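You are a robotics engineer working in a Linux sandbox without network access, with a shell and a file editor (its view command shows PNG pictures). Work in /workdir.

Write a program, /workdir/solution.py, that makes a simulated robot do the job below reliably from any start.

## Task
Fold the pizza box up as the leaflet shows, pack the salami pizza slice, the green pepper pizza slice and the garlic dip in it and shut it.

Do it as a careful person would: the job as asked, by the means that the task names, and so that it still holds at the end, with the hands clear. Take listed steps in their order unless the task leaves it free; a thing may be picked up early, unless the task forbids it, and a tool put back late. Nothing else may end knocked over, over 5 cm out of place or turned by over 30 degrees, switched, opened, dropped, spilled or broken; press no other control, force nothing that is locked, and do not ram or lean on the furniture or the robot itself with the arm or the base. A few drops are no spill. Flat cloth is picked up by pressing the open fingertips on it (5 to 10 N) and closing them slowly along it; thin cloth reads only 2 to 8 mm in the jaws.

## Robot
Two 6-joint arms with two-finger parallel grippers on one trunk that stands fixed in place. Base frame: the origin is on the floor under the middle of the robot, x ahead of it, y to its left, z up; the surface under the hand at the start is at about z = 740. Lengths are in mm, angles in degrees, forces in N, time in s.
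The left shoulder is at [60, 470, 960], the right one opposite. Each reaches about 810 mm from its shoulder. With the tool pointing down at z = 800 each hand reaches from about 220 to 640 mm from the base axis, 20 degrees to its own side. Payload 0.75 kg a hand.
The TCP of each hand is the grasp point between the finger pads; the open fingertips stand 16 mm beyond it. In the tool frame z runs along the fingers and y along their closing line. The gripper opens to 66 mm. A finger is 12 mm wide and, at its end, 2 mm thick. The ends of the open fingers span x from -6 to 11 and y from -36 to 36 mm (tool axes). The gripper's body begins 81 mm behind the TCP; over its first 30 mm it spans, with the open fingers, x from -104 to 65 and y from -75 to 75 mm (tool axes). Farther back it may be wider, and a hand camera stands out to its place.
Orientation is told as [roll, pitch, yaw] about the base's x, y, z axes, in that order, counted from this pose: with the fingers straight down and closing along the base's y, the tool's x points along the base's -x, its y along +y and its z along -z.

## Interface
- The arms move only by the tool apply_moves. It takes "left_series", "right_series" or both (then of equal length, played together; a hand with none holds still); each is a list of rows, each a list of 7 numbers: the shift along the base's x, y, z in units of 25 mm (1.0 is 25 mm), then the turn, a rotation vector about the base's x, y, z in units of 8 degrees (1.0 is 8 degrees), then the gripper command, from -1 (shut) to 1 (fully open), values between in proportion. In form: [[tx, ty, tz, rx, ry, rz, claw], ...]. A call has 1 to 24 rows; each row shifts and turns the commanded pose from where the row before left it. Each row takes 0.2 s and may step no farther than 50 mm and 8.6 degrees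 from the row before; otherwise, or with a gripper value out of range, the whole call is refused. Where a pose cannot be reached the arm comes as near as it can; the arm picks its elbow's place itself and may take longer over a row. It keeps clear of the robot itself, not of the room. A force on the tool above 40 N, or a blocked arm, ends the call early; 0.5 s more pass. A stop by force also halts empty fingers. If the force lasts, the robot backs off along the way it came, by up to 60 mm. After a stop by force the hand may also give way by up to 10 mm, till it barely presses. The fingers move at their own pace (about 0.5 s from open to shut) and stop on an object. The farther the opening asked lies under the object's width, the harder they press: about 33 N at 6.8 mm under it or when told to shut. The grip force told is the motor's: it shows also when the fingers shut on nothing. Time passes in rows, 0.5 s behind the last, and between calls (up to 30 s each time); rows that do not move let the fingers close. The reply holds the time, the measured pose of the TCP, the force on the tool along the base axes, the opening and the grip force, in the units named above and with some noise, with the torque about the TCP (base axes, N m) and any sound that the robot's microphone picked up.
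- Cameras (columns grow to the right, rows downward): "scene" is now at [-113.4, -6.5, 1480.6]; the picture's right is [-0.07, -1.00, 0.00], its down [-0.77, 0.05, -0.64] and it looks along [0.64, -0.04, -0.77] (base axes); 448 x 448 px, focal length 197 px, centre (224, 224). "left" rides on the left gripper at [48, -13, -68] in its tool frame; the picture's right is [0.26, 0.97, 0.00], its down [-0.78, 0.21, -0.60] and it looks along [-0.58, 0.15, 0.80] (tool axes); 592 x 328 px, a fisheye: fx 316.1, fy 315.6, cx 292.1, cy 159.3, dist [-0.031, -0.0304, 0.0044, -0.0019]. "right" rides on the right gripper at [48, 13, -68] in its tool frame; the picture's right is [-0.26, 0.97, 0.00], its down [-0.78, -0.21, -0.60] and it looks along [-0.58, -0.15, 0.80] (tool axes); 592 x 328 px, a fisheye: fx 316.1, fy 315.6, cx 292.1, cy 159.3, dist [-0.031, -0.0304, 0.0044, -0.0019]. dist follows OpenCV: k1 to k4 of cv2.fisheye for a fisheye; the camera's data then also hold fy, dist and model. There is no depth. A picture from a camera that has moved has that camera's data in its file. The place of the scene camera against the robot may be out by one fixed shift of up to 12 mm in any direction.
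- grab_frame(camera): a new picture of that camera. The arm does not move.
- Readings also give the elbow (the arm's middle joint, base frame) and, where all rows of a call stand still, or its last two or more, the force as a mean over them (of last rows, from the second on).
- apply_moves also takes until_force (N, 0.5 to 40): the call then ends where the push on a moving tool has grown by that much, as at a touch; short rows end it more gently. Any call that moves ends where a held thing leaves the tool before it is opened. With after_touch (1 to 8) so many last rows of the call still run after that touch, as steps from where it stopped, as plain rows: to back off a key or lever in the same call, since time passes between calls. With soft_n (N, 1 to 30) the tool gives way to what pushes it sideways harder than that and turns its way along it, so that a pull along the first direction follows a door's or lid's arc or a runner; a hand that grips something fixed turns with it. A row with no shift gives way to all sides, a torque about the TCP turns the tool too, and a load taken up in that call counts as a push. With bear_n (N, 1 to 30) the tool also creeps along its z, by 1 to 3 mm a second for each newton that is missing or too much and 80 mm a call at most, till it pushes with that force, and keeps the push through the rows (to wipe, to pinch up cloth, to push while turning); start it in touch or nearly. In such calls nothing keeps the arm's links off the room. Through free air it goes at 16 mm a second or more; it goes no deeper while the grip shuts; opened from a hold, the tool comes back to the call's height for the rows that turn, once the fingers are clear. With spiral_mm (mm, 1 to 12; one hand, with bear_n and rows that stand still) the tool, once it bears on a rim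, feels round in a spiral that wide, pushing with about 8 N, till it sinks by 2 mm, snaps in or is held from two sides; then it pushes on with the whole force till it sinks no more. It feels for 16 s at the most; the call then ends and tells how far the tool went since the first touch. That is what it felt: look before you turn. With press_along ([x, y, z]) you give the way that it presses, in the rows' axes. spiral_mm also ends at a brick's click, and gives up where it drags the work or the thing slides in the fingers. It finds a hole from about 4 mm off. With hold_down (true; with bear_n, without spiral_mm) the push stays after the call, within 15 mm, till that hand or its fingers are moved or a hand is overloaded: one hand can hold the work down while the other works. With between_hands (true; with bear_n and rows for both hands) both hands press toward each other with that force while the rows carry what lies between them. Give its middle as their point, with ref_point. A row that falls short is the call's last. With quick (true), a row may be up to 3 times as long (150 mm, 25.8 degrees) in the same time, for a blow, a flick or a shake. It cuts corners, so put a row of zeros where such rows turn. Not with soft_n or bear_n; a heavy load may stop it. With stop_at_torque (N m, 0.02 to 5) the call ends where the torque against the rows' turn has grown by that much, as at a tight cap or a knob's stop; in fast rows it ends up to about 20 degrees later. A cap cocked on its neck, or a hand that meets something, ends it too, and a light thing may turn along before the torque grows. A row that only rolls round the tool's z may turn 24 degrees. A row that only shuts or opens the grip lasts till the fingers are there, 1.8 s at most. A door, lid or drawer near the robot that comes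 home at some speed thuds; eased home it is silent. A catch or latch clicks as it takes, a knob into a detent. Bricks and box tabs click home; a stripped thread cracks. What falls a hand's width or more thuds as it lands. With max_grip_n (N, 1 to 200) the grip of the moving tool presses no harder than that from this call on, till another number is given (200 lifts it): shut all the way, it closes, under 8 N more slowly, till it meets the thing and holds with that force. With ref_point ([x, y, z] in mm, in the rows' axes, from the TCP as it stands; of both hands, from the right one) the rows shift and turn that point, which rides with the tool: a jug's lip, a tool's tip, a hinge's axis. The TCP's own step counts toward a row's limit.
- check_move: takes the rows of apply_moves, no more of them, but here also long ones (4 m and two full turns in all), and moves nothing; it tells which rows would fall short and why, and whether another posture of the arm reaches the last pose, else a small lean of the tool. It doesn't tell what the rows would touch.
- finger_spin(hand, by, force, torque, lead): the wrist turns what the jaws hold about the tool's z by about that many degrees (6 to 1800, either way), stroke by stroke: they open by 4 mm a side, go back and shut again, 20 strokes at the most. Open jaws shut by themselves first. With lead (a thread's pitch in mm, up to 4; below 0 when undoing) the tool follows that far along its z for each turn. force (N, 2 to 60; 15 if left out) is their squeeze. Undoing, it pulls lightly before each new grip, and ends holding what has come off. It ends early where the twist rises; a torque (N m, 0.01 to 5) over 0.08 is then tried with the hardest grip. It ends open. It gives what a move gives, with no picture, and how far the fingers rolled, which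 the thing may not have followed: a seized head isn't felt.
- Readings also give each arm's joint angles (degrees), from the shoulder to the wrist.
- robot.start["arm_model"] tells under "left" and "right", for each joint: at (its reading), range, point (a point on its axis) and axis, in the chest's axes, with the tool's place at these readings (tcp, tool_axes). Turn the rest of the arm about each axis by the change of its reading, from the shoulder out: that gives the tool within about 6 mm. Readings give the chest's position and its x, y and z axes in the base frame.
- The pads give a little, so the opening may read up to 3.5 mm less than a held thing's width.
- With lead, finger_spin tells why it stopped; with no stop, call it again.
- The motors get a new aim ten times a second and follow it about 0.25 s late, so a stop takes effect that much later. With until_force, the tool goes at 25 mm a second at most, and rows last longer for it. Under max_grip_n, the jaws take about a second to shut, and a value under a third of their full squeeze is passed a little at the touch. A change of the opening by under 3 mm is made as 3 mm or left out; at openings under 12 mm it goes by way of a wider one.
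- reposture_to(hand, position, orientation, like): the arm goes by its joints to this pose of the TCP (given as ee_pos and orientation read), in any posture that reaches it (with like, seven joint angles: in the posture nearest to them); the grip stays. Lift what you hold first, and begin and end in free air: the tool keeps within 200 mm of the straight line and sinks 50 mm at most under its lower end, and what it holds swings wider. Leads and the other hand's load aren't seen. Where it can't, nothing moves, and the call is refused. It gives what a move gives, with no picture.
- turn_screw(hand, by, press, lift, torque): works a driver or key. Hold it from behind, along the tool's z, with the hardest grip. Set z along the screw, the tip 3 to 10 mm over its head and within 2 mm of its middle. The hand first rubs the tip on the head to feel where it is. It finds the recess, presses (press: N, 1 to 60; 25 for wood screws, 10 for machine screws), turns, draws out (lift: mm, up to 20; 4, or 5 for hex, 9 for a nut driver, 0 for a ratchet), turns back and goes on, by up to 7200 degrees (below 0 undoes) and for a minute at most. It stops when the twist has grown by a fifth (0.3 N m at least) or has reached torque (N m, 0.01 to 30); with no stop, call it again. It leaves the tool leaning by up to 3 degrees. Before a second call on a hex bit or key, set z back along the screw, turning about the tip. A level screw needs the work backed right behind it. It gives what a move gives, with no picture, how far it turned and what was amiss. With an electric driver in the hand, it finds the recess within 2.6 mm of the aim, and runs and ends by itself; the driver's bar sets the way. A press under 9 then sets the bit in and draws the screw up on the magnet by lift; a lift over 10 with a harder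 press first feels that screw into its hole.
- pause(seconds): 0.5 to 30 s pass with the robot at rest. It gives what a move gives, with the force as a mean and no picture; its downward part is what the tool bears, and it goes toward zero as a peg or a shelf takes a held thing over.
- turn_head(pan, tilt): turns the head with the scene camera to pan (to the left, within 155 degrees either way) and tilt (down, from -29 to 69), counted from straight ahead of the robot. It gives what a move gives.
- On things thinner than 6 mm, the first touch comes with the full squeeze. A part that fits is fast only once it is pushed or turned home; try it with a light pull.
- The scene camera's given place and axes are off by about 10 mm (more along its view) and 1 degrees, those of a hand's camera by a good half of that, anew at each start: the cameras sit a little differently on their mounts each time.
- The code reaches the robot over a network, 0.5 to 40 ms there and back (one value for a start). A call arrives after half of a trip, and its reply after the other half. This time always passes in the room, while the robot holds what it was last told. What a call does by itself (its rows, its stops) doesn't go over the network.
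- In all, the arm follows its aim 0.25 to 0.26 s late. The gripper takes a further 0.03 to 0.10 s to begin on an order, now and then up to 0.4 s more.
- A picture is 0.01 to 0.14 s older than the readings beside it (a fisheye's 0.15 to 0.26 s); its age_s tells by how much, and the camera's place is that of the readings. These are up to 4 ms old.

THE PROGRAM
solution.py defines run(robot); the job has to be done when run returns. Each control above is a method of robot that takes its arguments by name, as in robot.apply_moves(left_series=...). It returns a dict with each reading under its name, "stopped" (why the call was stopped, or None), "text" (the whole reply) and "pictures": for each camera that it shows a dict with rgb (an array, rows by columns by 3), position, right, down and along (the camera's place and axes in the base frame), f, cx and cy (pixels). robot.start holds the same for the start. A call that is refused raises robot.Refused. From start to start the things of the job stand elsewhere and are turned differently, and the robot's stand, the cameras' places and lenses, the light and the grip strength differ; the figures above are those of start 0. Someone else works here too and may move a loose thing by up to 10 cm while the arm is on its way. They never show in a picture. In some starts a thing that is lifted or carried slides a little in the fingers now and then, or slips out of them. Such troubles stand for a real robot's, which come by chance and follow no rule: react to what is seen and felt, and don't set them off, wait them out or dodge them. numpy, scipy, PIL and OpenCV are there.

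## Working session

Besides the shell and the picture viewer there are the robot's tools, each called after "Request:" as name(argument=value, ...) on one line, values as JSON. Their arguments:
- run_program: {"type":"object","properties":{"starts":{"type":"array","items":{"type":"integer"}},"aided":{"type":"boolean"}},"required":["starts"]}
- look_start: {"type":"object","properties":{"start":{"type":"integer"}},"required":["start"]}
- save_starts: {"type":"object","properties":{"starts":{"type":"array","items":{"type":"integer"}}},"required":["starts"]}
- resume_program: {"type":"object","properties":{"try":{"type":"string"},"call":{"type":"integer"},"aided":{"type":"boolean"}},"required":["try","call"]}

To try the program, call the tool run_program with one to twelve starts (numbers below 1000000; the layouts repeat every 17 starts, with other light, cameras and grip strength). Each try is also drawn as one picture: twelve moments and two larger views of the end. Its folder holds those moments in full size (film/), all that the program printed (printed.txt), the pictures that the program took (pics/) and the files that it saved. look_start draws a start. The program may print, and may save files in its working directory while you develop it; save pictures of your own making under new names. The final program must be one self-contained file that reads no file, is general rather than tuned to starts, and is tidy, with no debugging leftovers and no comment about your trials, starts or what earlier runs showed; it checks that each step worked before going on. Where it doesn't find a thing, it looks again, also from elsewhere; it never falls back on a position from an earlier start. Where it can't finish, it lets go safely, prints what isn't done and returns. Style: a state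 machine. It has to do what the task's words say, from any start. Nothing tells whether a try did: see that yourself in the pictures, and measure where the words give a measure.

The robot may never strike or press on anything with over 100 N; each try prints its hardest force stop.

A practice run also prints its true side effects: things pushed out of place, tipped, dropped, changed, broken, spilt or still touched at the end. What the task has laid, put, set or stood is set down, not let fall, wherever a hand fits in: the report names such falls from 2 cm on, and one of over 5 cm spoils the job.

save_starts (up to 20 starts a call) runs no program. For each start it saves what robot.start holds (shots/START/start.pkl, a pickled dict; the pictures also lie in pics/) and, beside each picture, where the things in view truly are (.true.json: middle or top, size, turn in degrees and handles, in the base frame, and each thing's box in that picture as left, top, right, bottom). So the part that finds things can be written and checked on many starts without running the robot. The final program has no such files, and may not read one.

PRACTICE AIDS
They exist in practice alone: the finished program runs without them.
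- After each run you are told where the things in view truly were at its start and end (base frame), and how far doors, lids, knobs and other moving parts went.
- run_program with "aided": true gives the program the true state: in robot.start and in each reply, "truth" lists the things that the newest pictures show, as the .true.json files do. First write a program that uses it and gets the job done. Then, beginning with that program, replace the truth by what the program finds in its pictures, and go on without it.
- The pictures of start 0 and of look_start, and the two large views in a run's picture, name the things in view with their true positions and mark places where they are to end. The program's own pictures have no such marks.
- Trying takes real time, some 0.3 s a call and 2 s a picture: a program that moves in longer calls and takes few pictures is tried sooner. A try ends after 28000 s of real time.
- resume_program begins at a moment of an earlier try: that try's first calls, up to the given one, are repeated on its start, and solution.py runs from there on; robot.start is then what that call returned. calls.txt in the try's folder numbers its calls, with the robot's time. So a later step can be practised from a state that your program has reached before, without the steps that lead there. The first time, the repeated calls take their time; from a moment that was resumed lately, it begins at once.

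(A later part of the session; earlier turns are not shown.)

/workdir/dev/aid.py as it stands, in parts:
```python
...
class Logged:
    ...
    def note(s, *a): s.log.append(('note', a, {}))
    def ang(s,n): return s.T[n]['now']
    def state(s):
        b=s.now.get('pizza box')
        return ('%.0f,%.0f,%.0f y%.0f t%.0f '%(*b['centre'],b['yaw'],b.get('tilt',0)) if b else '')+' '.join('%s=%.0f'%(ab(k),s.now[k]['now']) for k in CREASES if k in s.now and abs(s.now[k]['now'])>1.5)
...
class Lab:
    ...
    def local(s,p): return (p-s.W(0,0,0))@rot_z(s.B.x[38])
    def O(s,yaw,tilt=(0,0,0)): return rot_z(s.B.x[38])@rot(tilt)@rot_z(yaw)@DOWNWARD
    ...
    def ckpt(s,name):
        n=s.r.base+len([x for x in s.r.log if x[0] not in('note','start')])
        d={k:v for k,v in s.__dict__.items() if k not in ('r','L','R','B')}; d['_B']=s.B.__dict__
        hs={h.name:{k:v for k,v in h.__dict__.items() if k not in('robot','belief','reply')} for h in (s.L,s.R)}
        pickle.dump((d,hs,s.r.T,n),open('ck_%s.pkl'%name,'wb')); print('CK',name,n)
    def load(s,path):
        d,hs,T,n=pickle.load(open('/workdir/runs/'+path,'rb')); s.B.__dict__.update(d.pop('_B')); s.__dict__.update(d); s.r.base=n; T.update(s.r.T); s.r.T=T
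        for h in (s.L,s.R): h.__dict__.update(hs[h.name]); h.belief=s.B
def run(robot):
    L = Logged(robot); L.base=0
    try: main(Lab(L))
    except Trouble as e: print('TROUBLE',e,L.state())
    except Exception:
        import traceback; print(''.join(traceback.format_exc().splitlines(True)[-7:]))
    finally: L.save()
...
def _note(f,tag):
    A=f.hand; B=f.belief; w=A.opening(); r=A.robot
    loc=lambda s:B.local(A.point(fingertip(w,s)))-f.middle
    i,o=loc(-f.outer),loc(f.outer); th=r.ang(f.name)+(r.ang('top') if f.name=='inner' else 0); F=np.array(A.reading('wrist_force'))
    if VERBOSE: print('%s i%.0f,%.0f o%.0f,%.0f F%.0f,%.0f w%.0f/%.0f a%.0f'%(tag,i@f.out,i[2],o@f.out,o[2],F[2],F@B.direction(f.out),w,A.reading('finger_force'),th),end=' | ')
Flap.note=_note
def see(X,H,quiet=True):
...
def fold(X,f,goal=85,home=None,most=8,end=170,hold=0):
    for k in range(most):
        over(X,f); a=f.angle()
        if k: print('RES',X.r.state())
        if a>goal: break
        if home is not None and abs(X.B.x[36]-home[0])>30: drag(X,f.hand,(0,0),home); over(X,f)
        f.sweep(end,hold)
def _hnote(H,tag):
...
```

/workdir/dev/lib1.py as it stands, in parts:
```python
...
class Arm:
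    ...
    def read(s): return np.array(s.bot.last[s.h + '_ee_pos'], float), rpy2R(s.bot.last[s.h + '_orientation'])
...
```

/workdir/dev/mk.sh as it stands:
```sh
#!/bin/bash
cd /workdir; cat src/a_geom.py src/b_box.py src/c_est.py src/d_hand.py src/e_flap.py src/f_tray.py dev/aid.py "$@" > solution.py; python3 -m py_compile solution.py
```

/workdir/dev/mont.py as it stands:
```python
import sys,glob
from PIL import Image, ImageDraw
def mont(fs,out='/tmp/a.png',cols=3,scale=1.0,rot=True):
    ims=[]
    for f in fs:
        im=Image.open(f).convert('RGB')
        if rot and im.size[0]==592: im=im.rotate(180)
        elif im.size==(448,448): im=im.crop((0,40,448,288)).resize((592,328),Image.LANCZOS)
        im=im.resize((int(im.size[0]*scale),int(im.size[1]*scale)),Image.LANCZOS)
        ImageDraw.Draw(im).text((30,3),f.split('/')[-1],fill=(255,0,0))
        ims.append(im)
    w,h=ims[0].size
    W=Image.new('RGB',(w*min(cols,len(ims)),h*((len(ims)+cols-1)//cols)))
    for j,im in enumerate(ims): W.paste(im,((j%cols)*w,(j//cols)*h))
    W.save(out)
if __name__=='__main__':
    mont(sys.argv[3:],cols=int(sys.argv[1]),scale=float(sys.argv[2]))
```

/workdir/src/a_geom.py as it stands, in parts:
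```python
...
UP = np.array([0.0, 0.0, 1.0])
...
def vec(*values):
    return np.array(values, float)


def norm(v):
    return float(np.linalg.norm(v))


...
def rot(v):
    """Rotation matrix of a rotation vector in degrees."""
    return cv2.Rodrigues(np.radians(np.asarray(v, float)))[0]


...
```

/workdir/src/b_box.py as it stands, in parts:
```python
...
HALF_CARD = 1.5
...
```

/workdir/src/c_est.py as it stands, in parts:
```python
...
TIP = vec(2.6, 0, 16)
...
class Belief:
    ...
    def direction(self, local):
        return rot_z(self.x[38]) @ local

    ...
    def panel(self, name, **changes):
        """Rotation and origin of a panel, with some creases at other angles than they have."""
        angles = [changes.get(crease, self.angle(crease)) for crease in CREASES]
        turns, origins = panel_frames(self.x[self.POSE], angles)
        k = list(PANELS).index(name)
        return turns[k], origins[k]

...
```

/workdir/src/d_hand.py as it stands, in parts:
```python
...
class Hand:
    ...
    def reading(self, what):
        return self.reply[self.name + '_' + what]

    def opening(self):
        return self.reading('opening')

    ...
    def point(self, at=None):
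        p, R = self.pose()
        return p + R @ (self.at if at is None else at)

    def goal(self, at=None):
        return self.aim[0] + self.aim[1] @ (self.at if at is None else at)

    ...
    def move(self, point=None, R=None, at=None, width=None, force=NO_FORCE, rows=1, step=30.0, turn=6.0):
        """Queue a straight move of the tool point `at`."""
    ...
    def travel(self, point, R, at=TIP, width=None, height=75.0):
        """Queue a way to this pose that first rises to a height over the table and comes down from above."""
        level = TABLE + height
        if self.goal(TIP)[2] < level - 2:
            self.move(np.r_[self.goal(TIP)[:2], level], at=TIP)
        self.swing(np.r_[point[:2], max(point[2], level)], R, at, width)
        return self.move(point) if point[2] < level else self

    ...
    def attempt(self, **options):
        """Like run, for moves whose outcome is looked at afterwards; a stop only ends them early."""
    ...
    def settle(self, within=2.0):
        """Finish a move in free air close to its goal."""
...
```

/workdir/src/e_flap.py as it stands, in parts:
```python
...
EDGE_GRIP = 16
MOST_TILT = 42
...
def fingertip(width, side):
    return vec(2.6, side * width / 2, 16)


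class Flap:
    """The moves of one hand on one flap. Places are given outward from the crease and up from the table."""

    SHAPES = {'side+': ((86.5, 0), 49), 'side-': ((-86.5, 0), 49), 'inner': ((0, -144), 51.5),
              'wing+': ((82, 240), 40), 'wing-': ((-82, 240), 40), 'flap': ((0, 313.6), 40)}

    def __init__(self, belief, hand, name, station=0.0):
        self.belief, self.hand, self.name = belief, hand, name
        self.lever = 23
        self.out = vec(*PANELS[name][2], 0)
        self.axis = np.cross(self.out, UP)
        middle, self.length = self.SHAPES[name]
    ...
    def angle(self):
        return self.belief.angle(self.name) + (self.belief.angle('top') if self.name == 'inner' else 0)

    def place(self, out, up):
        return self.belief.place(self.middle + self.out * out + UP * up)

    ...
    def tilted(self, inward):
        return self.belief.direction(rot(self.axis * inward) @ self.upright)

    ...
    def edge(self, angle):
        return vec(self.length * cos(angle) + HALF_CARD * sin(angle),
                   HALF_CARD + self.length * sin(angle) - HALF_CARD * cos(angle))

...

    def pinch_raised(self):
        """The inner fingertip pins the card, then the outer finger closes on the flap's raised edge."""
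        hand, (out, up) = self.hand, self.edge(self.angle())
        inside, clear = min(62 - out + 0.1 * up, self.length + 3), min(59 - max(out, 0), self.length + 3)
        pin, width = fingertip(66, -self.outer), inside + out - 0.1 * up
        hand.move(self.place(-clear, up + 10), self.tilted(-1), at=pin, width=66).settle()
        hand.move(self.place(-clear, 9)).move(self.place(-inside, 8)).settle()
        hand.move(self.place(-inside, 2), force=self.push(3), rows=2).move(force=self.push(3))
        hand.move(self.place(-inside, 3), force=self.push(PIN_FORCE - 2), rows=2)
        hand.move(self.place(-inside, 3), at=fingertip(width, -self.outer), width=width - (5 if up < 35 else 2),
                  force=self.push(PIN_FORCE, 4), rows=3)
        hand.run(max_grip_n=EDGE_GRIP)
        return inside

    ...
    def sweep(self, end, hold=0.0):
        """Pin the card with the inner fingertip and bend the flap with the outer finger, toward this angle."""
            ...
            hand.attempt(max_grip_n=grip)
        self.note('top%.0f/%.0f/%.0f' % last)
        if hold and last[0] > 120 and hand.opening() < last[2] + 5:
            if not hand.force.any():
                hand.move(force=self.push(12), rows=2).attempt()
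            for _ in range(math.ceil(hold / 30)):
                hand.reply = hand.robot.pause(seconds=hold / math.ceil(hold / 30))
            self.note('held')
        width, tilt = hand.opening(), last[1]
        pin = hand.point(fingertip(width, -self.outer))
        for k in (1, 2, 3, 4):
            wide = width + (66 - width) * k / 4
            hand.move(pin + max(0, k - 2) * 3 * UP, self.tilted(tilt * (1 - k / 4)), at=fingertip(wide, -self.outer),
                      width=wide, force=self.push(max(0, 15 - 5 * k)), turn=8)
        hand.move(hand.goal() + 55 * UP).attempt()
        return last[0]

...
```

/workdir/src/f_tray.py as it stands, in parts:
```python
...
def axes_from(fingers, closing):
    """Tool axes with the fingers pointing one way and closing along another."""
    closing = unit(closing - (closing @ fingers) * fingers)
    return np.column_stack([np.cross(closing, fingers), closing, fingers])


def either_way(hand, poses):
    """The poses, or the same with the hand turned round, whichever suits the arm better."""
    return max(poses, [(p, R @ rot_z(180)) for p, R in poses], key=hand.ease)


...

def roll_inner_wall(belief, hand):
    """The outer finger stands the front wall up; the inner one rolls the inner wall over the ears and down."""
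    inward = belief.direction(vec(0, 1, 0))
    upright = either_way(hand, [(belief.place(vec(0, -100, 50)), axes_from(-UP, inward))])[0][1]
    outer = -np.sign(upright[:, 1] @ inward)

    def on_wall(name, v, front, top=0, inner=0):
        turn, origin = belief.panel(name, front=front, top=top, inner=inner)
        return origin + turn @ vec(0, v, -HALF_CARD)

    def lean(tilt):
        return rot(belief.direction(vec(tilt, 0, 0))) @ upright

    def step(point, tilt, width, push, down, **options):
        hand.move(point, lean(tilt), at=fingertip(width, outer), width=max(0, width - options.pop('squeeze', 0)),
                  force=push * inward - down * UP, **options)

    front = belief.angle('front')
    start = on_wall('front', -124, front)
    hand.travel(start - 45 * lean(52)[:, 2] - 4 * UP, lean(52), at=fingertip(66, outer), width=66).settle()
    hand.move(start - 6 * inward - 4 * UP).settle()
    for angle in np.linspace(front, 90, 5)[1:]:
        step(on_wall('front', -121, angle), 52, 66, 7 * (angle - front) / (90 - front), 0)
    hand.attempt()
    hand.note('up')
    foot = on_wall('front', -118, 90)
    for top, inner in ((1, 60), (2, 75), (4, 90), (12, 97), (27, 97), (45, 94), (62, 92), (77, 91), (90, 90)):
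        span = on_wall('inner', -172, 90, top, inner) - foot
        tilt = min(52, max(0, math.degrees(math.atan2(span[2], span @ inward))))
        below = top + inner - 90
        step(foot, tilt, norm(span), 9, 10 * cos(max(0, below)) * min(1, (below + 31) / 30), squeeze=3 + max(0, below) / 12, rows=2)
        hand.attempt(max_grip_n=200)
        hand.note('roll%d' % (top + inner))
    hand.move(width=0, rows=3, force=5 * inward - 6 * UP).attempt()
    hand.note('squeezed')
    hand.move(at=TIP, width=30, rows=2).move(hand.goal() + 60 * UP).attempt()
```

Request:
resume_program(try="032_start15", call=171, aided=true)

```text
start 15: the program ran to its end; ended at 527 s after 119 calls; force stops 0; side effects: none; picture: runs/033_start15/film.png
truly, at the start (base frame, mm): pizza box middle [409.0, -217.0, 741.0], turned -8.0 degrees; salami pizza slice middle [542.0, 241.0, 761.0], turned -90.0 degrees; pizza box inside top [409.0, -216.0, 743.0], turned -8.0 degrees; green pepper pizza slice middle [455.0, 239.0, 761.0], turned 90.0 degrees; garlic dip middle [360.0, 240.0, 764.0], turned -90.0 degrees; pizza serving board middle [450.0, 240.0, 746.0], turned -90.0 degrees; pizza box left back ear middle [316.0, -86.0, 741.0], turned to 0.0 degrees (shut 90.0, open 0.0); pizza box lid flap middle [458.0, 113.0, 741.0], turned to 0.0 degrees (shut 90.0, open 0.0); pizza box left lid wing middle [343.0, 26.0, 741.0], turned to 0.0 degrees (shut 90.0, open 0.0); pizza box left side middle [299.0, -201.0, 741.0], turned to 0.0 degrees (shut 90.0, open 0.0); pizza box back wall middle [426.0, -102.0, 741.0], turned to -0.0 degrees (shut 90.0, open 0.0); pizza box lid middle [442.0, 8.0, 741.0], turned to 0.0 degrees (shut 90.0, open 0.0); pizza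 box right lid wing middle [543.0, -4.0, 741.0], turned to 0.0 degrees (shut 90.0, open 0.0); pizza box left front ear middle [282.0, -317.0, 741.0], turned to -0.0 degrees (shut 90.0, open 0.0); pizza box right back ear middle [536.0, -119.0, 741.0], turned to 0.0 degrees (shut 90.0, open 0.0); pizza box front wall middle [392.0, -332.0, 741.0], turned to -0.0 degrees (shut 90.0, open 0.0)
truly, at the end (base frame, mm): pizza box middle [403.0, -292.0, 742.0], turned -10.0 degrees; salami pizza slice middle [542.0, 241.0, 761.0], turned -90.0 degrees; pizza box inside top [403.0, -290.0, 743.0], turned -10.0 degrees; green pepper pizza slice middle [455.0, 239.0, 761.0], turned 90.0 degrees; garlic dip middle [360.0, 240.0, 764.0], turned -90.0 degrees; pizza box lid flap middle [462.0, 36.0, 742.0], turned to 1.2 degrees (shut 90.0, open 0.0); pizza box lid middle [443.0, -68.0, 742.0], turned to -0.1 degrees (shut 90.0, open 0.0); pizza box inner wall middle [382.0, -405.0, 798.0], turned to 89.4 degrees (shut 90.0, open 0.0); pizza box wall top middle [380.0, -419.0, 778.0], turned to 1.3 degrees (shut 90.0, open 0.0); pizza box left lid wing middle [344.0, -47.0, 742.0], turned to 0.1 degrees (shut 90.0, open 0.0); pizza box left front ear middle [323.0, -369.0, 773.0], turned to 85.6 degrees (shut 90.0, open 0.0); pizza box front wall middle [383.0, -400.0, 759.0], turned to 43.8 degrees (shut 90.0, open 0.0); pizza box right front ear middle [451.0, -393.0, 773.0], turned to 84.6 degrees (shut 90.0, open 0.0); pizza box right lid wing middle [543.0, -83.0, 742.0], turned to 0.1 degrees (shut 90.0, open 0.0); pizza box left side middle [311.0, -275.0, 765.0], turned to 74.9 degrees (shut 90.0, open 0.0); pizza box right side middle [495.0, -309.0, 765.0], turned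 to 73.3 degrees (shut 90.0, open 0.0)
truly, parts that move: pizza box left back ear turns from 90 (shut) to 0 (open) degrees: 0 at the start, -25.1 to 157.2 on the way, 80.5 at the end; pizza box lid flap turns from 90 (shut) to 0 (open) degrees: 0 at the start, 0 to 6.8 on the way, 1.2 at the end; pizza box left lid wing turns from 90 (shut) to 0 (open) degrees: 0 at the start, 0 to 0.1 on the way, 0.1 at the end; pizza box left side turns from 90 (shut) to 0 (open) degrees: 0 at the start, 0 to 146.5 on the way, 74.9 at the end; pizza box back wall turns from 90 (shut) to 0 (open) degrees: -0 at the start, -0.9 to 0.1 on the way, 0 at the end; pizza box lid turns from 90 (shut) to 0 (open) degrees: 0 at the start, -0.1 to 4.8 on the way, -0.1 at the end; pizza box right lid wing turns from 90 (shut) to 0 (open) degrees: 0 at the start, 0 to 0.1 on the way, 0.1 at the end; pizza box left front ear turns from 90 (shut) to 0 (open) degrees: -0 at the start, -24.7 to 154.5 on the way, 85.6 at the end
look right 12 0.92 0.7 [4.6 2.6 0.9] 739.7
397,-295,742 y-10 t0 si+=85 fe+=80 be+=80 si-=86 fe-=80 be-=80
CK e 226
pinch i-7,2 o50,-0 F20,10 w58/3 a1 | top51/42/56 i3,4 o36,35 F18,14 w46/9 a49 | RES 397,-294,742 y-10 t0 in=16 si+=85 fe+=80 si-=86 fe-=80
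pinch i-12,2 o48,1 F22,5 w60/8 a16 | top68/42/55 i1,5 o32,34 F20,14 w43/11 a67 | RES 397,-294,742 y-10 t0 in=30 si+=85 fe+=80 si-=86 fe-=80
pinch i-20,2 o38,1 F20,4 w58/3 a40 | top132/42/13 i-9,7 o-6,10 F24,10 w4/19 a142 | RES 397,-294,742 y-10 t0 in=74 si+=85 fe+=80 si-=86 fe-=80
CK f 259
wall p0,-153,23 F-3,-2,1 w2/20 397,-294,742 y-10 t0 to=2 in=74 si+=85 fe+=80 si-=86 fe-=80
up p1,-134,45 F-4,-9,2 w2/20 397,-294,748 y-10 t4 fr=8 to=5 in=105 si+=85 fe+=80 si-=86 fe-=80
up p1,-103,66 F-3,-8,4 w2/21 397,-294,742 y-10 t0 fr=60 to=3 in=72 si+=83 fe+=84 si-=83 fe-=84
up p0,-83,73 F-2,-7,3 w2/21 397,-294,742 y-10 t0 fr=82 in=53 si+=82 fe+=88 si-=83 fe-=88
up p0,-73,75 F-3,-10,3 w2/21 397,-294,743 y-10 t1 fr=91 in=46 si+=82 fe+=94 si-=83 fe-=96
up p1,-114,68 F5,3,-3 w2/20 397,-294,742 y-10 t0 fr=55 in=60 si+=82 fe+=82 si-=83 fe-=83
397,-294,742 y-10 t0 fr=44 in=61 si+=82 fe+=80 fe-=80
CK g 273
up p-0,-96,32 F3,-10,-3 w66/2 397,-294,744 y-10 t2 fr=80 to=-2 in=61 si+=80 fe+=87 si-=82 fe-=88
roll61 p5,-103,27 F-3,-15,4 w50/16 402,-290,744 y-10 t1 fr=52 to=-4 in=103 si+=80 fe+=81 si-=82 fe-=81
roll77 p5,-103,26 F3,-11,2 w43/10 403,-288,747 y-10 t3 fr=38 in=115 si+=80 fe+=81 si-=82 fe-=80
roll94 p4,-102,26 F6,-13,0 w40/20 402,-288,747 y-10 t3 fr=37 to=-3 in=126 si+=86 fe+=91 si-=87 fe-=88
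roll109 p-1,-89,27 F6,-4,0 w31/3 401,-287,756 y-10 t8 fr=38 to=5 in=136 li=3 si+=86 fe+=100 si-=89 fe-=102
stopped: stopped in row 2 (right hand): the held thing left the tool;
roll124 p-3,-71,37 F1,1,-1 w25/1 402,-286,762 y-10 t10 fr=39 to=4 in=145 li=5 si+=83 fe+=100 si-=86 fe-=101
roll139 p-5,-81,26 F-0,-1,-3 w19/2 400,-284,761 y-10 t10 fr=48 to=6 in=151 li=3 si+=82 fe+=118 si-=84 fe-=120
roll154 p-3,-78,31 F-1,-1,0 w18/33 401,-283,760 y-10 t12 fr=59 to=6 in=151 si+=80 fe+=135 si-=81 fe-=137
roll168 p-2,-77,29 F-4,-1,5 w19/33 402,-283,757 y-9 t10 fr=73 to=6 in=151 si+=78 fe+=148 si-=80 fe-=149
roll180 p-1,-75,31 F-4,-2,4 w19/33 403,-283,758 y-9 t10 fr=76 to=6 in=152 si+=78 fe+=150 si-=80 fe-=151
squeezed p-5,-84,27 F0,2,4 w19/33 399,-291,755 y-10 t9 fr=80 to=6 in=153 si+=78 fe+=152 si-=80 fe-=153
403,-292,742 y-10 t0 fr=44 in=89 si+=73 fe+=85 si-=75 fe-=86
CK h 290
```

```bash
cd /workdir; python3 - <<'EOF'
s=open('src/f_tray.py').read()
a=s.index('def roll_inner_wall')
s=s[:a]+'''def roll_inner_wall(belief, hand):
    """The outer finger stands the front wall up; the inner one rolls the inner wall over the ears and down."""
    inward = belief.direction(vec(0, 1, 0))
    upright = either_way(hand, [(belief.place(vec(0, -100, 50)), axes_from(-UP, inward))])[0][1]
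    inner = np.sign(upright[:, 1] @ inward)

    def touch(front, top, fold, lever=36):
        turn, origin = belief.panel('inner', front=front, top=top, inner=fold)
        return origin + turn @ vec(0, -147.5 - lever, -HALF_CARD)

    def lean(tilt):
        return rot(belief.direction(vec(tilt, 0, 0))) @ upright

    start = [belief.angle(name) for name in ('front', 'top', 'inner')]
    hand.travel(touch(*start, 32) - 22 * inward, lean(48), at=fingertip(60, inner), width=60, height=110).settle()
    hand.move(touch(*start, 32) - 6 * inward).settle()
    for angles, tilt, width, push, down in (((54, 1, 75, 33), 48, 56, 2, 2), ((64, 1, 85, 34), 48, 52, 4, 3), ((78, 1, 80), 47, 51, 9, 3),
                                            ((90, 1, 72), 45, 51, 14, 4), ((90, 3, 90), 34, 46, 14, 6),
                                            ((90, 4, 111), 21, 37, 14, 8), ((90, 5, 135), 10, 26, 13, 12)):
        hand.move(touch(*angles), lean(tilt), at=fingertip(width, inner), width=width - 2 * (down > 5), force=push * inward - down * UP, rows=2)
        hand.attempt(max_grip_n=200)
        hand.note('roll%d' % sum(angles[:3]))
    foot = belief.place(vec(0, -93, 27))
    for width, tilt, z in ((20, 7, 25), (14, 4, 22), (8, 0, 18)):
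        hand.move(belief.place(vec(0, -93, z)), lean(tilt), at=fingertip(width, -inner), width=max(0, width - 8), force=12 * inward - 12 * UP, rows=3)
        hand.attempt()
        hand.note('squeeze')
    hand.move(width=0, rows=3, force=5 * inward - 6 * UP).attempt()
    hand.note('squeezed')
    hand.move(at=TIP, width=30, rows=2).move(hand.goal() + 60 * UP).attempt()
'''
open('src/f_tray.py','w').write(s)
EOF
cat > dev/e28.py <<'EOF'
def main(X):
    X.load('033_start15/ck_g.pkl'); A=X.R; B=X.B
    roll_inner_wall(B,A)
    A.travel(B.place(vec(0,-90,130)),X.O(20),width=66).run(True); see(X,A); print(X.r.state()); X.ckpt('h')
EOF
dev/mk.sh dev/e28.py
```

```text
(no output)
```

Request:
resume_program(try="033_start15", call=273, aided=true)

```text
start 15: the program ran to its end; ended at 525 s after 17 calls; force stops 4, the hardest at 61 N; side effects: none; picture: runs/034_start15/film.png
truly, at the start (base frame, mm): pizza box middle [409.0, -217.0, 741.0], turned -8.0 degrees; salami pizza slice middle [542.0, 241.0, 761.0], turned -90.0 degrees; pizza box inside top [409.0, -216.0, 743.0], turned -8.0 degrees; green pepper pizza slice middle [455.0, 239.0, 761.0], turned 90.0 degrees; garlic dip middle [360.0, 240.0, 764.0], turned -90.0 degrees; pizza serving board middle [450.0, 240.0, 746.0], turned -90.0 degrees; pizza box left back ear middle [316.0, -86.0, 741.0], turned to 0.0 degrees (shut 90.0, open 0.0); pizza box lid flap middle [458.0, 113.0, 741.0], turned to 0.0 degrees (shut 90.0, open 0.0); pizza box left lid wing middle [343.0, 26.0, 741.0], turned to 0.0 degrees (shut 90.0, open 0.0); pizza box left side middle [299.0, -201.0, 741.0], turned to 0.0 degrees (shut 90.0, open 0.0); pizza box back wall middle [426.0, -102.0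, 741.0], turned to -0.0 degrees (shut 90.0, open 0.0); pizza box lid middle [442.0, 8.0, 741.0], turned to 0.0 degrees (shut 90.0, open 0.0); pizza box right lid wing middle [543.0, -4.0, 741.0], turned to 0.0 degrees (shut 90.0, open 0.0); pizza box left front ear middle [282.0, -317.0, 741.0], turned to -0.0 degrees (shut 90.0, open 0.0); pizza box right back ear middle [536.0, -119.0, 741.0], turned to 0.0 degrees (shut 90.0, open 0.0); pizza box front wall middle [392.0, -332.0, 741.0], turned to -0.0 degrees (shut 90.0, open 0.0)
truly, at the end (base frame, mm): pizza box middle [411.0, -262.0, 741.0], turned -9.0 degrees; salami pizza slice middle [542.0, 241.0, 761.0], turned -90.0 degrees; pizza box inside top [411.0, -261.0, 743.0], turned -9.0 degrees; green pepper pizza slice middle [455.0, 239.0, 761.0], turned 90.0 degrees; garlic dip middle [360.0, 240.0, 764.0], turned -90.0 degrees; pizza box lid middle [445.0, -37.0, 741.0], turned to 0.0 degrees (shut 90.0, open 0.0); pizza box lid flap middle [461.0, 68.0, 742.0], turned to 0.8 degrees (shut 90.0, open 0.0); pizza box inner wall middle [395.0, -371.0, 805.0], turned to 74.4 degrees (shut 90.0, open 0.0); pizza box wall top middle [393.0, -384.0, 783.0], turned to 1.5 degrees (shut 90.0, open 0.0); pizza box left lid wing middle [345.0, -19.0, 742.0], turned to 0.1 degrees (shut 90.0, open 0.0); pizza box right lid wing middle [545.0, -49.0, 742.0], turned to 0.1 degrees (shut 90.0, open 0.0); pizza box front wall middle [395.0, -368.0, 761.0], turned to 52.4 degrees (shut 90.0, open 0.0); pizza box left front ear middle [338.0, -344.0, 769.0], turned to 82.4 degrees (shut 90.0, open 0.0); pizza box right front ear middle [457.0, -362.0, 769.0], turned to 82.4 degrees (shut 90.0, open 0.0); pizza box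 back wall middle [428.0, -147.0, 741.0], turned to -0.0 degrees (shut 90.0, open 0.0); pizza box left side middle [323.0, -249.0, 766.0], turned to 83.4 degrees (shut 90.0, open 0.0)
truly, parts that move: pizza box left back ear turns from 90 (shut) to 0 (open) degrees: 0 at the start, -11.3 to 157.2 on the way, 79.7 at the end; pizza box lid flap turns from 90 (shut) to 0 (open) degrees: 0 at the start, 0 to 0.8 on the way, 0.8 at the end; pizza box left lid wing turns from 90 (shut) to 0 (open) degrees: 0 at the start, 0 to 0.1 on the way, 0.1 at the end; pizza box left side turns from 90 (shut) to 0 (open) degrees: 0 at the start, 0 to 87.3 on the way, 83.4 at the end; pizza box back wall turns from 90 (shut) to 0 (open) degrees: -0 at the start, -0.9 to 3.4 on the way, -0 at the end; pizza box lid turns from 90 (shut) to 0 (open) degrees: 0 at the start, -0.3 to 0.3 on the way, 0 at the end; pizza box right lid wing turns from 90 (shut) to 0 (open) degrees: 0 at the start, 0 to 0.1 on the way, 0.1 at the end; pizza box left front ear turns from 90 (shut) to 0 (open) degrees: -0 at the start, -10.9 to 154.5 on the way, 82.4 at the end
roll130 p-1,-104,73 F1,-2,-3 w56/0 397,-294,742 y-10 t0 fr=53 in=75 si+=81 fe+=81 si-=82 fe-=81
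roll150 p-3,-84,69 F-0,-0,2 w52/0 397,-294,742 y-10 t0 fr=62 to=3 in=89 si+=80 fe+=83 si-=82 fe-=84
roll159 p-4,-63,71 F3,-3,-3 w52/1 397,-294,741 y-10 t0 fr=81 to=2 in=77 si+=80 fe+=88 si-=82 fe-=88
roll163 p-3,-54,70 F1,-13,0 w52/2 398,-294,741 y-10 t0 fr=93 in=75 si+=80 fe+=108 si-=81 fe-=110 be-=80
roll183 p-3,-50,59 F-3,-13,4 w45/3 398,-294,741 y-10 t0 fr=97 to=2 in=80 si+=79 fe+=141 si-=76 fe-=128 be-=80
roll205 p-1,-51,55 F-11,-18,26 w38/11 400,-293,741 y-10 t0 fr=98 to=7 in=78 si+=78 fe+=143 si-=76 fe-=131 be-=80
stopped: stopped in row 2 (right hand): the force on the tool passed 
roll230 p1,-68,50 F2,-0,2 w40/7 401,-292,741 y-10 t0 fr=94 to=2 in=85 si+=78 fe+=113 si-=77 fe-=121 be-=80
stopped: stopped in row 3 (right hand): the force on the tool passed 
squeeze p6,-68,55 F2,-0,2 w32/2 406,-280,741 y-9 t0 fr=88 in=88 si+=79 fe+=104 si-=79 fe-=107
stopped: stopped in row 3 (right hand): the force on the tool passed 
squeeze p8,-63,55 F1,0,4 w10/9 409,-272,742 y-9 t0 fr=91 to=2 in=100 si+=82 fe+=97 si-=82 fe-=97
stopped: stopped in row 3 (right hand): the force on the tool passed 
squeeze p10,-59,53 F2,-0,3 w7/33 410,-267,741 y-8 t0 fr=90 to=4 in=119 si+=83 fe+=90 si-=83 fe-=90
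squeezed p11,-58,54 F0,-4,14 w7/33 411,-266,741 y-8 t0 fr=90 to=3 in=120 si+=83 fe+=90 si-=83 fe-=90
411,-262,741 y-9 t0 fr=52 in=74 fe+=82 si-=83 fe-=82 be-=80
CK h 290
```

```bash
cd /workdir; python3 - <<'EOF'
s=open('src/f_tray.py').read()
a=s.index('    for angles, tilt, width, push, down in')
s=s[:a]+'''    for angles, tilt, width, push, down in (((54, 1, 75, 33), 48, 56, 2, 2), ((64, 1, 85, 34), 48, 52, 3, 3), ((76, 1, 82), 47, 51, 4, 3),
                                            ((83, 1, 80), 45, 51, 5, 3)):
        hand.move(touch(*angles), lean(tilt), at=fingertip(width, inner), width=width, force=push * inward - down * UP)
    hand.attempt(max_grip_n=200)
    hand.note('up')
    for front, top, fold, height, push, down in ((84, 2, 94, 32, 3, 5), (84, 3, 108, 30, 2, 7), (84, 4, 122, 28, 2, 9), (85, 5, 135, 25, 4, 11),
                                                 (87, 12, 138, 23, 7, 14), (88, 30, 128, 20, 9, 14), (90, 55, 112, 17, 10, 10), (90, 90, 90, 15, 10, 8)):
        turn, origin = belief.panel('front', front=front)
        foot = origin + turn @ vec(0, -90 - height, -HALF_CARD)
        span = touch(front, top, fold) - foot
        tilt = max(0, math.degrees(math.atan2(span[2], span @ inward)))
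        hand.move(foot, lean(tilt), at=fingertip(norm(span), -inner), width=max(0, norm(span) - (2 if top < 10 else 9)),
                  force=push * inward - down * UP, rows=2)
        hand.attempt()
        hand.note('roll%d %.0f,%.0f' % (front + top + fold, *belief.local(foot)[1:]))
    hand.move(width=0, rows=3, force=5 * inward - 6 * UP).attempt()
    hand.note('squeezed')
    hand.move(at=TIP, width=30, rows=2).move(hand.goal() + 60 * UP).attempt()
'''
open('src/f_tray.py','w').write(s)
EOF
dev/mk.sh dev/e28.py
```

```text
(no output)
```

Request:
resume_program(try="033_start15", call=273, aided=true)

```text
start 15: the program ran to its end; ended at 525 s after 16 calls; force stops 2, the hardest at 40 N; side effects: pz box flap is still touched; picture: runs/035_start15/film.png
truly, at the start (base frame, mm): pizza box middle [409.0, -217.0, 741.0], turned -8.0 degrees; salami pizza slice middle [542.0, 241.0, 761.0], turned -90.0 degrees; pizza box inside top [409.0, -216.0, 743.0], turned -8.0 degrees; green pepper pizza slice middle [455.0, 239.0, 761.0], turned 90.0 degrees; garlic dip middle [360.0, 240.0, 764.0], turned -90.0 degrees; pizza serving board middle [450.0, 240.0, 746.0], turned -90.0 degrees; pizza box left back ear middle [316.0, -86.0, 741.0], turned to 0.0 degrees (shut 90.0, open 0.0); pizza box lid flap middle [458.0, 113.0, 741.0], turned to 0.0 degrees (shut 90.0, open 0.0); pizza box left lid wing middle [343.0, 26.0, 741.0], turned to 0.0 degrees (shut 90.0, open 0.0); pizza box left side middle [299.0, -201.0, 741.0], turned to 0.0 degrees (shut 90.0, open 0.0); pizza box back wall middle [426.0, -102.0, 741.0], turned to -0.0 degrees (shut 90.0, open 0.0); pizza box lid middle [442.0, 8.0, 741.0], turned to 0.0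 degrees (shut 90.0, open 0.0); pizza box right lid wing middle [543.0, -4.0, 741.0], turned to 0.0 degrees (shut 90.0, open 0.0); pizza box left front ear middle [282.0, -317.0, 741.0], turned to -0.0 degrees (shut 90.0, open 0.0); pizza box right back ear middle [536.0, -119.0, 741.0], turned to 0.0 degrees (shut 90.0, open 0.0); pizza box front wall middle [392.0, -332.0, 741.0], turned to -0.0 degrees (shut 90.0, open 0.0)
truly, at the end (base frame, mm): pizza box middle [399.0, -298.0, 742.0], turned -10.0 degrees; pizza box inside top [400.0, -296.0, 743.0], turned -10.0 degrees; green pepper pizza slice middle [455.0, 239.0, 761.0], turned 90.0 degrees; garlic dip middle [360.0, 240.0, 764.0], turned -90.0 degrees; pizza box lid flap middle [460.0, 31.0, 742.0], turned to 0.6 degrees (shut 90.0, open 0.0); pizza box lid middle [440.0, -74.0, 741.0], turned to 0.0 degrees (shut 90.0, open 0.0); pizza box inner wall middle [381.0, -398.0, 797.0], turned to 74.6 degrees (shut 90.0, open 0.0); pizza box wall top middle [377.0, -419.0, 783.0], turned to 27.6 degrees (shut 90.0, open 0.0); pizza box left lid wing middle [341.0, -53.0, 742.0], turned to 0.1 degrees (shut 90.0, open 0.0); pizza box front wall middle [380.0, -403.0, 761.0], turned to 51.3 degrees (shut 90.0, open 0.0); pizza box left front ear middle [326.0, -376.0, 767.0], turned to 85.3 degrees (shut 90.0, open 0.0); pizza box right front ear middle [442.0, -399.0, 769.0], turned to 83.3 degrees (shut 90.0, open 0.0); pizza box right lid wing middle [540.0, -89.0, 742.0], turned to 0.1 degrees (shut 90.0, open 0.0); pizza box left side middle [313.0, -282.0, 766.0], turned to 87.5 degrees (shut 90.0, open 0.0); pizza box right side middle [487.0, -314.0, 766.0], turned to 84.9 degrees (shut 90.0, open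 0.0); pizza box back wall middle [420.0, -183.0, 742.0], turned to -0.0 degrees (shut 90.0, open 0.0)
truly, parts that move: pizza box left back ear turns from 90 (shut) to 0 (open) degrees: 0 at the start, 0 to 80.4 on the way, 80.4 at the end; pizza box lid flap turns from 90 (shut) to 0 (open) degrees: 0 at the start, 0 to 0.8 on the way, 0.6 at the end; pizza box left lid wing turns from 90 (shut) to 0 (open) degrees: 0 at the start, 0 to 0.1 on the way, 0.1 at the end; pizza box left side turns from 90 (shut) to 0 (open) degrees: 0 at the start, 0 to 87.6 on the way, 87.5 at the end; pizza box back wall turns from 90 (shut) to 0 (open) degrees: -0 at the start, -0.6 to 3.4 on the way, -0 at the end; pizza box lid turns from 90 (shut) to 0 (open) degrees: 0 at the start, -0.1 to 3 on the way, 0 at the end; pizza box right lid wing turns from 90 (shut) to 0 (open) degrees: 0 at the start, 0 to 0.1 on the way, 0.1 at the end; pizza box left front ear turns from 90 (shut) to 0 (open) degrees: -0 at the start, -0 to 90.8 on the way, 85.3 at the end
up p-3,-63,68 F2,-4,-2 w52/1 397,-294,741 y-10 t0 fr=78 to=2 in=84 si+=80 fe+=87 si-=82 fe-=87
roll180 -96,32 p-2,-96,30 F-2,-3,1 w43/0 397,-294,741 y-10 t0 fr=85 to=2 in=94 si+=80 fe+=88 si-=82 fe-=89 be-=80
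roll195 -96,30 p-1,-94,29 F-2,-2,-0 w36/1 397,-294,741 y-10 t0 fr=90 to=4 in=105 si+=82 fe+=92 si-=82 fe-=90 be-=80
roll210 -96,28 p-1,-94,30 F-5,-4,9 w30/5 397,-294,741 y-10 t0 fr=90 to=8 in=112 si+=82 fe+=90 si-=82 fe-=90 be-=80
roll225 -95,25 p-1,-93,30 F-11,-8,27 w27/11 397,-294,741 y-10 t0 fr=91 to=16 in=114 si+=83 fe+=91 be+=80 si-=84 fe-=91
stopped: stopped in row 2 (right hand): the force on the tool passed 
roll237 -94,23 p0,-82,33 F2,-1,0 w23/27 398,-294,742 y-10 t0 fr=90 to=23 in=116 si+=84 fe+=90 be+=80 si-=84 fe-=90
stopped: stopped in row 2 (right hand): the force on the tool passed 
roll246 -94,20 p1,-83,31 F1,0,-1 w19/30 399,-294,742 y-10 t0 fr=90 to=29 in=119 si+=86 fe+=90 be+=80 si-=86 fe-=90
roll257 -93,17 p7,-85,26 F-6,-12,28 w12/29 405,-286,741 y-10 t0 fr=90 to=44 in=124 si+=87 fe+=90 si-=87 fe-=90
roll270 -93,15 p7,-83,26 F-6,-10,29 w8/33 405,-285,741 y-10 t0 fr=91 to=56 in=123 si+=87 fe+=90 si-=87 fe-=90
squeezed p7,-83,26 F5,0,14 w8/33 406,-285,742 y-10 t0 fr=90 to=58 in=121 si+=88 fe+=90 si-=88 fe-=90
399,-298,742 y-10 t0 fr=51 to=28 in=75 si+=85 fe+=83 si-=88 fe-=85
CK h 289
```

```bash
cd /workdir; python3 - <<'EOF'
s=open('src/e_flap.py').read()
s=s.replace("'inner': ((0, -144), 51.5)","'top': ((0, -140.5), 55)")
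s=s.replace(" + (self.belief.angle('top') if self.name == 'inner' else 0)","")
a=s.index('    def pinch_raised')
s=s[:a]+'''    def crack(self):
        """The outer finger bears on the flat flap's edge and rolls it up round the inner fingertip."""
        hand, length = self.hand, self.length
        width = min(66, length + 17)
        outer, inside = fingertip(width, self.outer), width - length
        hand.move(self.place(length + 6, 7), self.tilted(-6), at=outer, width=width).settle()
        hand.move(self.place(length + 5, 0), force=self.push(2), rows=2)
        hand.move(self.place(length, 0), force=self.push(3, 13), rows=4)
        hand.move(R=self.tilted(-4), force=self.push(8, 13))
        hand.move(R=self.tilted(-2.6), force=self.push(18, 13), rows=2).run()
        self.note('pinch')
        for angle in (4, 8, 13, 19, 26, 33, 40, 46, 52):
            span = self.edge(angle) + vec(inside, -3)
            tilt = math.degrees(math.atan2(span[1], span[0]))
            if tilt < MOST_TILT + 2:
                hand.move(self.place(-inside, 3), self.tilted(tilt), at=fingertip(norm(span), -self.outer), width=norm(span) - 3,
                          force=self.push(18, 11))
                if angle in (8, 19):
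                    hand.attempt(max_grip_n=EDGE_GRIP)
                    self.note('t%.0f' % tilt)
        hand.attempt(max_grip_n=EDGE_GRIP)
        self.note('top')
        self.let_go(MOST_TILT)

    def let_go(self, tilt):
        hand, width = self.hand, self.hand.opening()
        pin = hand.point(fingertip(width, -self.outer))
        for k in (1, 2, 3, 4):
            wide = width + (66 - width) * k / 4
            hand.move(pin + max(0, k - 2) * 3 * UP, self.tilted(tilt * (1 - k / 4)), at=fingertip(wide, -self.outer),
                      width=wide, force=self.push(max(0, 15 - 5 * k)), turn=8)
        hand.move(hand.goal() + 55 * UP).attempt()

'''+s[a:]
a=s.index("        width, tilt = hand.opening(), last[1]"); b=s.index("        return last[0]")
s=s[:a]+"        self.let_go(last[1])\n"+s[b:]
open('src/e_flap.py','w').write(s)
s=open('dev/aid.py').read()
s=s.replace("th=r.ang(f.name)+(r.ang('top') if f.name=='inner' else 0)","th=r.ang(f.name)+(r.ang('inner')*1000 if f.name=='top' and r.ang('inner')>1 else 0)")
s=s.replace("w%.0f/%.0f a%.0f'","w%.0f/%.0f a%s'").replace("A.reading('finger_force'),th)","A.reading('finger_force'),'%.0f'%r.ang(f.name)+('/%.0f'%r.ang('inner') if f.name=='top' else ''))")
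s=s.replace("        f.sweep(end,hold)","        if a<4: f.crack()\n        else: f.sweep(end,hold)")
open('dev/aid.py','w').write(s)
EOF
cat > dev/e29.py <<'EOF'
def main(X):
    X.load('033_start15/ck_e.pkl'); A=X.R; B=X.B
    fold(X,Flap(X.B,A,'top',0),48,most=5,end=112); X.ckpt('f')
EOF
dev/mk.sh dev/e29.py
```

```text
(no output)
```

Request:
resume_program(try="033_start15", call=226, aided=true)

```text
start 15: the program ran to its end; ended at 507 s after 44 calls; force stops 0; side effects: pz box flap is still touched; picture: runs/036_start15/film.png
truly, at the start (base frame, mm): pizza box middle [409.0, -217.0, 741.0], turned -8.0 degrees; salami pizza slice middle [542.0, 241.0, 761.0], turned -90.0 degrees; pizza box inside top [409.0, -216.0, 743.0], turned -8.0 degrees; green pepper pizza slice middle [455.0, 239.0, 761.0], turned 90.0 degrees; garlic dip middle [360.0, 240.0, 764.0], turned -90.0 degrees; pizza serving board middle [450.0, 240.0, 746.0], turned -90.0 degrees; pizza box left back ear middle [316.0, -86.0, 741.0], turned to 0.0 degrees (shut 90.0, open 0.0); pizza box lid flap middle [458.0, 113.0, 741.0], turned to 0.0 degrees (shut 90.0, open 0.0); pizza box left lid wing middle [343.0, 26.0, 741.0], turned to 0.0 degrees (shut 90.0, open 0.0); pizza box left side middle [299.0, -201.0, 741.0], turned to 0.0 degrees (shut 90.0, open 0.0); pizza box back wall middle [426.0, -102.0, 741.0], turned to -0.0 degrees (shut 90.0, open 0.0); pizza box lid middle [442.0, 8.0, 741.0], turned to 0.0 degrees (shut 90.0, open 0.0); pizza box right lid wing middle [543.0, -4.0, 741.0], turned to 0.0 degrees (shut 90.0, open 0.0); pizza box left front ear middle [282.0, -317.0, 741.0], turned to -0.0 degrees (shut 90.0, open 0.0); pizza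 box right back ear middle [536.0, -119.0, 741.0], turned to 0.0 degrees (shut 90.0, open 0.0); pizza box front wall middle [392.0, -332.0, 741.0], turned to -0.0 degrees (shut 90.0, open 0.0)
truly, at the end (base frame, mm): pizza box middle [397.0, -296.0, 742.0], turned -11.0 degrees; pizza box inside top [398.0, -294.0, 743.0], turned -11.0 degrees; green pepper pizza slice middle [455.0, 239.0, 761.0], turned 90.0 degrees; garlic dip middle [360.0, 240.0, 764.0], turned -90.0 degrees; pizza box lid flap middle [460.0, 32.0, 742.0], turned to 0.7 degrees (shut 90.0, open 0.0); pizza box inner wall middle [367.0, -458.0, 759.0], turned to 38.4 degrees (shut 90.0, open 0.0); pizza box wall top middle [370.0, -438.0, 742.0], turned to 5.5 degrees (shut 90.0, open 0.0); pizza box lid middle [440.0, -73.0, 741.0], turned to -0.0 degrees (shut 90.0, open 0.0); pizza box front wall middle [376.0, -410.0, 742.0], turned to -0.0 degrees (shut 90.0, open 0.0); pizza box left front ear middle [322.0, -377.0, 768.0], turned to 79.7 degrees (shut 90.0, open 0.0); pizza box right front ear middle [439.0, -399.0, 768.0], turned to 80.3 degrees (shut 90.0, open 0.0); pizza box left lid wing middle [341.0, -51.0, 742.0], turned to 0.1 degrees (shut 90.0, open 0.0); pizza box right lid wing middle [540.0, -89.0, 742.0], turned to 0.1 degrees (shut 90.0, open 0.0); pizza box left side middle [311.0, -280.0, 766.0], turned to 86.5 degrees (shut 90.0, open 0.0); pizza box right side middle [485.0, -313.0, 766.0], turned to 84.9 degrees (shut 90.0, open 0.0); pizza box back wall middle [419.0, -182.0, 741.0], turned to 0.0 degrees (shut 90.0, open 0.0)
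truly, parts that move: pizza box left back ear turns from 90 (shut) to 0 (open) degrees: 0 at the start, -11.3 to 157.2 on the way, 80.5 at the end; pizza box lid flap turns from 90 (shut) to 0 (open) degrees: 0 at the start, 0 to 0.8 on the way, 0.7 at the end; pizza box left lid wing turns from 90 (shut) to 0 (open) degrees: 0 at the start, 0 to 0.1 on the way, 0.1 at the end; pizza box left side turns from 90 (shut) to 0 (open) degrees: 0 at the start, 0 to 87.3 on the way, 86.5 at the end; pizza box back wall turns from 90 (shut) to 0 (open) degrees: -0 at the start, -0.9 to 0.1 on the way, 0 at the end; pizza box lid turns from 90 (shut) to 0 (open) degrees: 0 at the start, -0.1 to 0.3 on the way, -0 at the end; pizza box right lid wing turns from 90 (shut) to 0 (open) degrees: 0 at the start, 0 to 0.1 on the way, 0.1 at the end; pizza box left front ear turns from 90 (shut) to 0 (open) degrees: -0 at the start, -10.9 to 154.5 on the way, 79.7 at the end
pinch i-13,2 o53,-1 F14,11 w66/2 a0/-0 | t4 i-12,2 o53,7 F17,12 w65/7 a5/4 | t13 i-12,3 o50,18 F16,11 w64/7 a11/10 | top i-9,6 o31,42 F18,17 w54/8 a14/45 | RES 397,-294,742 y-10 t0 to=5 in=18 si+=85 fe+=80 si-=86 fe-=80
pinch i-7,2 o49,1 F20,3 w56/0 a5/18 | stopped: stopped in row 9 (right hand): the held thing left the tool;
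top52/42/59 i1,4 o33,33 F3,-2 w43/0 a11/62 | RES 397,-294,742 y-10 t0 to=5 in=32 si+=85 fe+=80 si-=86 fe-=80
pinch i-6,1 o50,0 F20,4 w57/0 a5/32 | top52/42/59 i-5,4 o26,32 F11,6 w42/0 a16/70 | RES 397,-295,742 y-11 t0 to=6 in=34 si+=85 fe+=80 si-=86 fe-=80
pinch i-7,2 o49,1 F21,3 w56/0 a6/34 | top53/42/59 i-3,4 o27,31 F14,7 w41/0 a12/74 | RES 397,-295,742 y-11 t0 to=6 in=38 si+=85 fe+=80 si-=86 fe-=80
pinch i-8,2 o49,1 F21,4 w56/0 a6/38 | top53/42/59 i-6,4 o24,31 F13,5 w41/0 a14/76 | CK f 270
```

```bash
cd /workdir; ls runs/036_start15/pics runs/035_start15/pics | tail -32 | tr '\n' ' '; f=$(ls runs/036_start15/pics/*right.png | sed -n 2p); python3 dev/mont.py 1 2 $f
```

```text
runs/035_start15/pics: 318_right.json 318_right.png 334_right.json 334_right.png  runs/036_start15/pics: 267_right.json 267_right.png 270_right.json 270_right.png 281_right.json 281_right.png 290_right.json 290_right.png 299_right.json 299_right.png 308_right.json 308_right.png 
```

View /tmp/a.png

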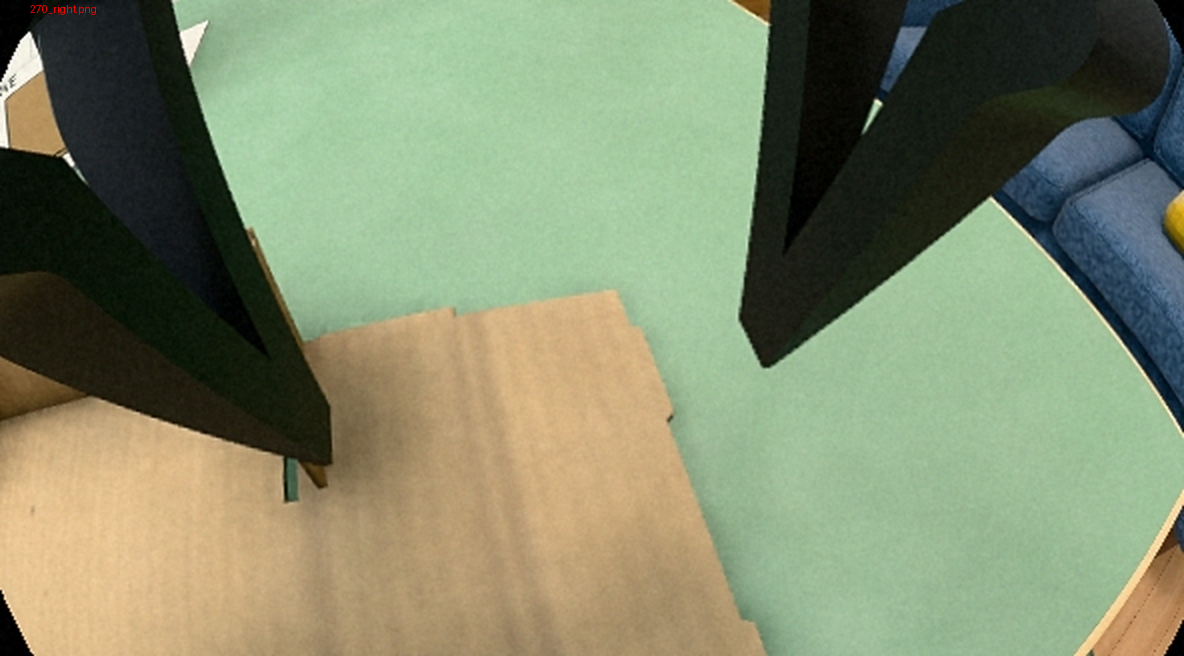

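```bash
cd /workdir; cat > dev/e30.py <<'EOF'
def main(X):
    X.load('035_start15/ck_h.pkl'); A=hand=X.R; B=belief=X.B
    inward = belief.direction(vec(0, 1, 0))
    upright = either_way(hand, [(belief.place(vec(0, -100, 50)), axes_from(-UP, inward))])[0][1]
    inner = np.sign(upright[:, 1] @ inward)
    def touch(front, top, fold, lever=34):
        turn, origin = belief.panel('inner', front=front, top=top, inner=fold)
        return origin + turn @ vec(0, -147.5 - lever, -HALF_CARD)
    def lean(tilt):
        return rot(belief.direction(vec(tilt, 0, 0))) @ upright
    start = [belief.angle(name) for name in ('front', 'top', 'inner')]
    hand.travel(touch(*start, 30) +15*UP, lean(45), at=fingertip(60, inner), width=60, height=110).settle()
    hand.move(touch(*start, 30) +2*UP).settle()
    hand.move(touch(65,26,72), lean(45), at=fingertip(54, inner), width=54, force=2*inward-1*UP,rows=2)
    for front, top, fold, height, push, down in ((80, 25, 70, 32, 5, 3), (84, 28, 80, 30, 4, 4), (85, 36, 88, 28, 3, 6), (86, 45, 96, 27, 3, 8),
                                                 (87, 55, 105, 26, 5, 8), (88, 62, 112, 26, 7, 6)):
        turn, origin = belief.panel('front', front=front)
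        foot = origin + turn @ vec(0, -90 - height, -HALF_CARD)
        span = touch(front, top, fold) - foot
        tilt = max(0, math.degrees(math.atan2(span[2], span @ inward)))
        hand.move(foot, lean(tilt), at=fingertip(norm(span), -inner), width=max(0, norm(span) - 3),
                  force=push * inward - down * UP, rows=2)
        hand.attempt(max_grip_n=14)
        hand.note('roll%d %.0f,%.0f' % (front + top + fold, *belief.local(foot)[1:]))
    for g,z in ((10,18),(14,12),(20,8)):
        hand.move(belief.place(vec(0,-88,z)),at=TIP,width=0, rows=4, force=6 * inward - 1.5*g * UP).attempt(max_grip_n=g)
        hand.note('slide%d'%g)
    hand.move(width=0, rows=3, force=5 * inward - 15 * UP).attempt(max_grip_n=200)
    hand.note('squeezed'); X.ckpt('sq')
    hand.move(at=TIP, width=30, rows=2).move(hand.goal() + 60 * UP).attempt()
    A.travel(B.place(vec(0,-90,130)),X.O(20),width=66).run(True); see(X,A); print(X.r.state()); X.ckpt('i')
EOF
dev/mk.sh dev/e30.py
```

```text
(no output)
```

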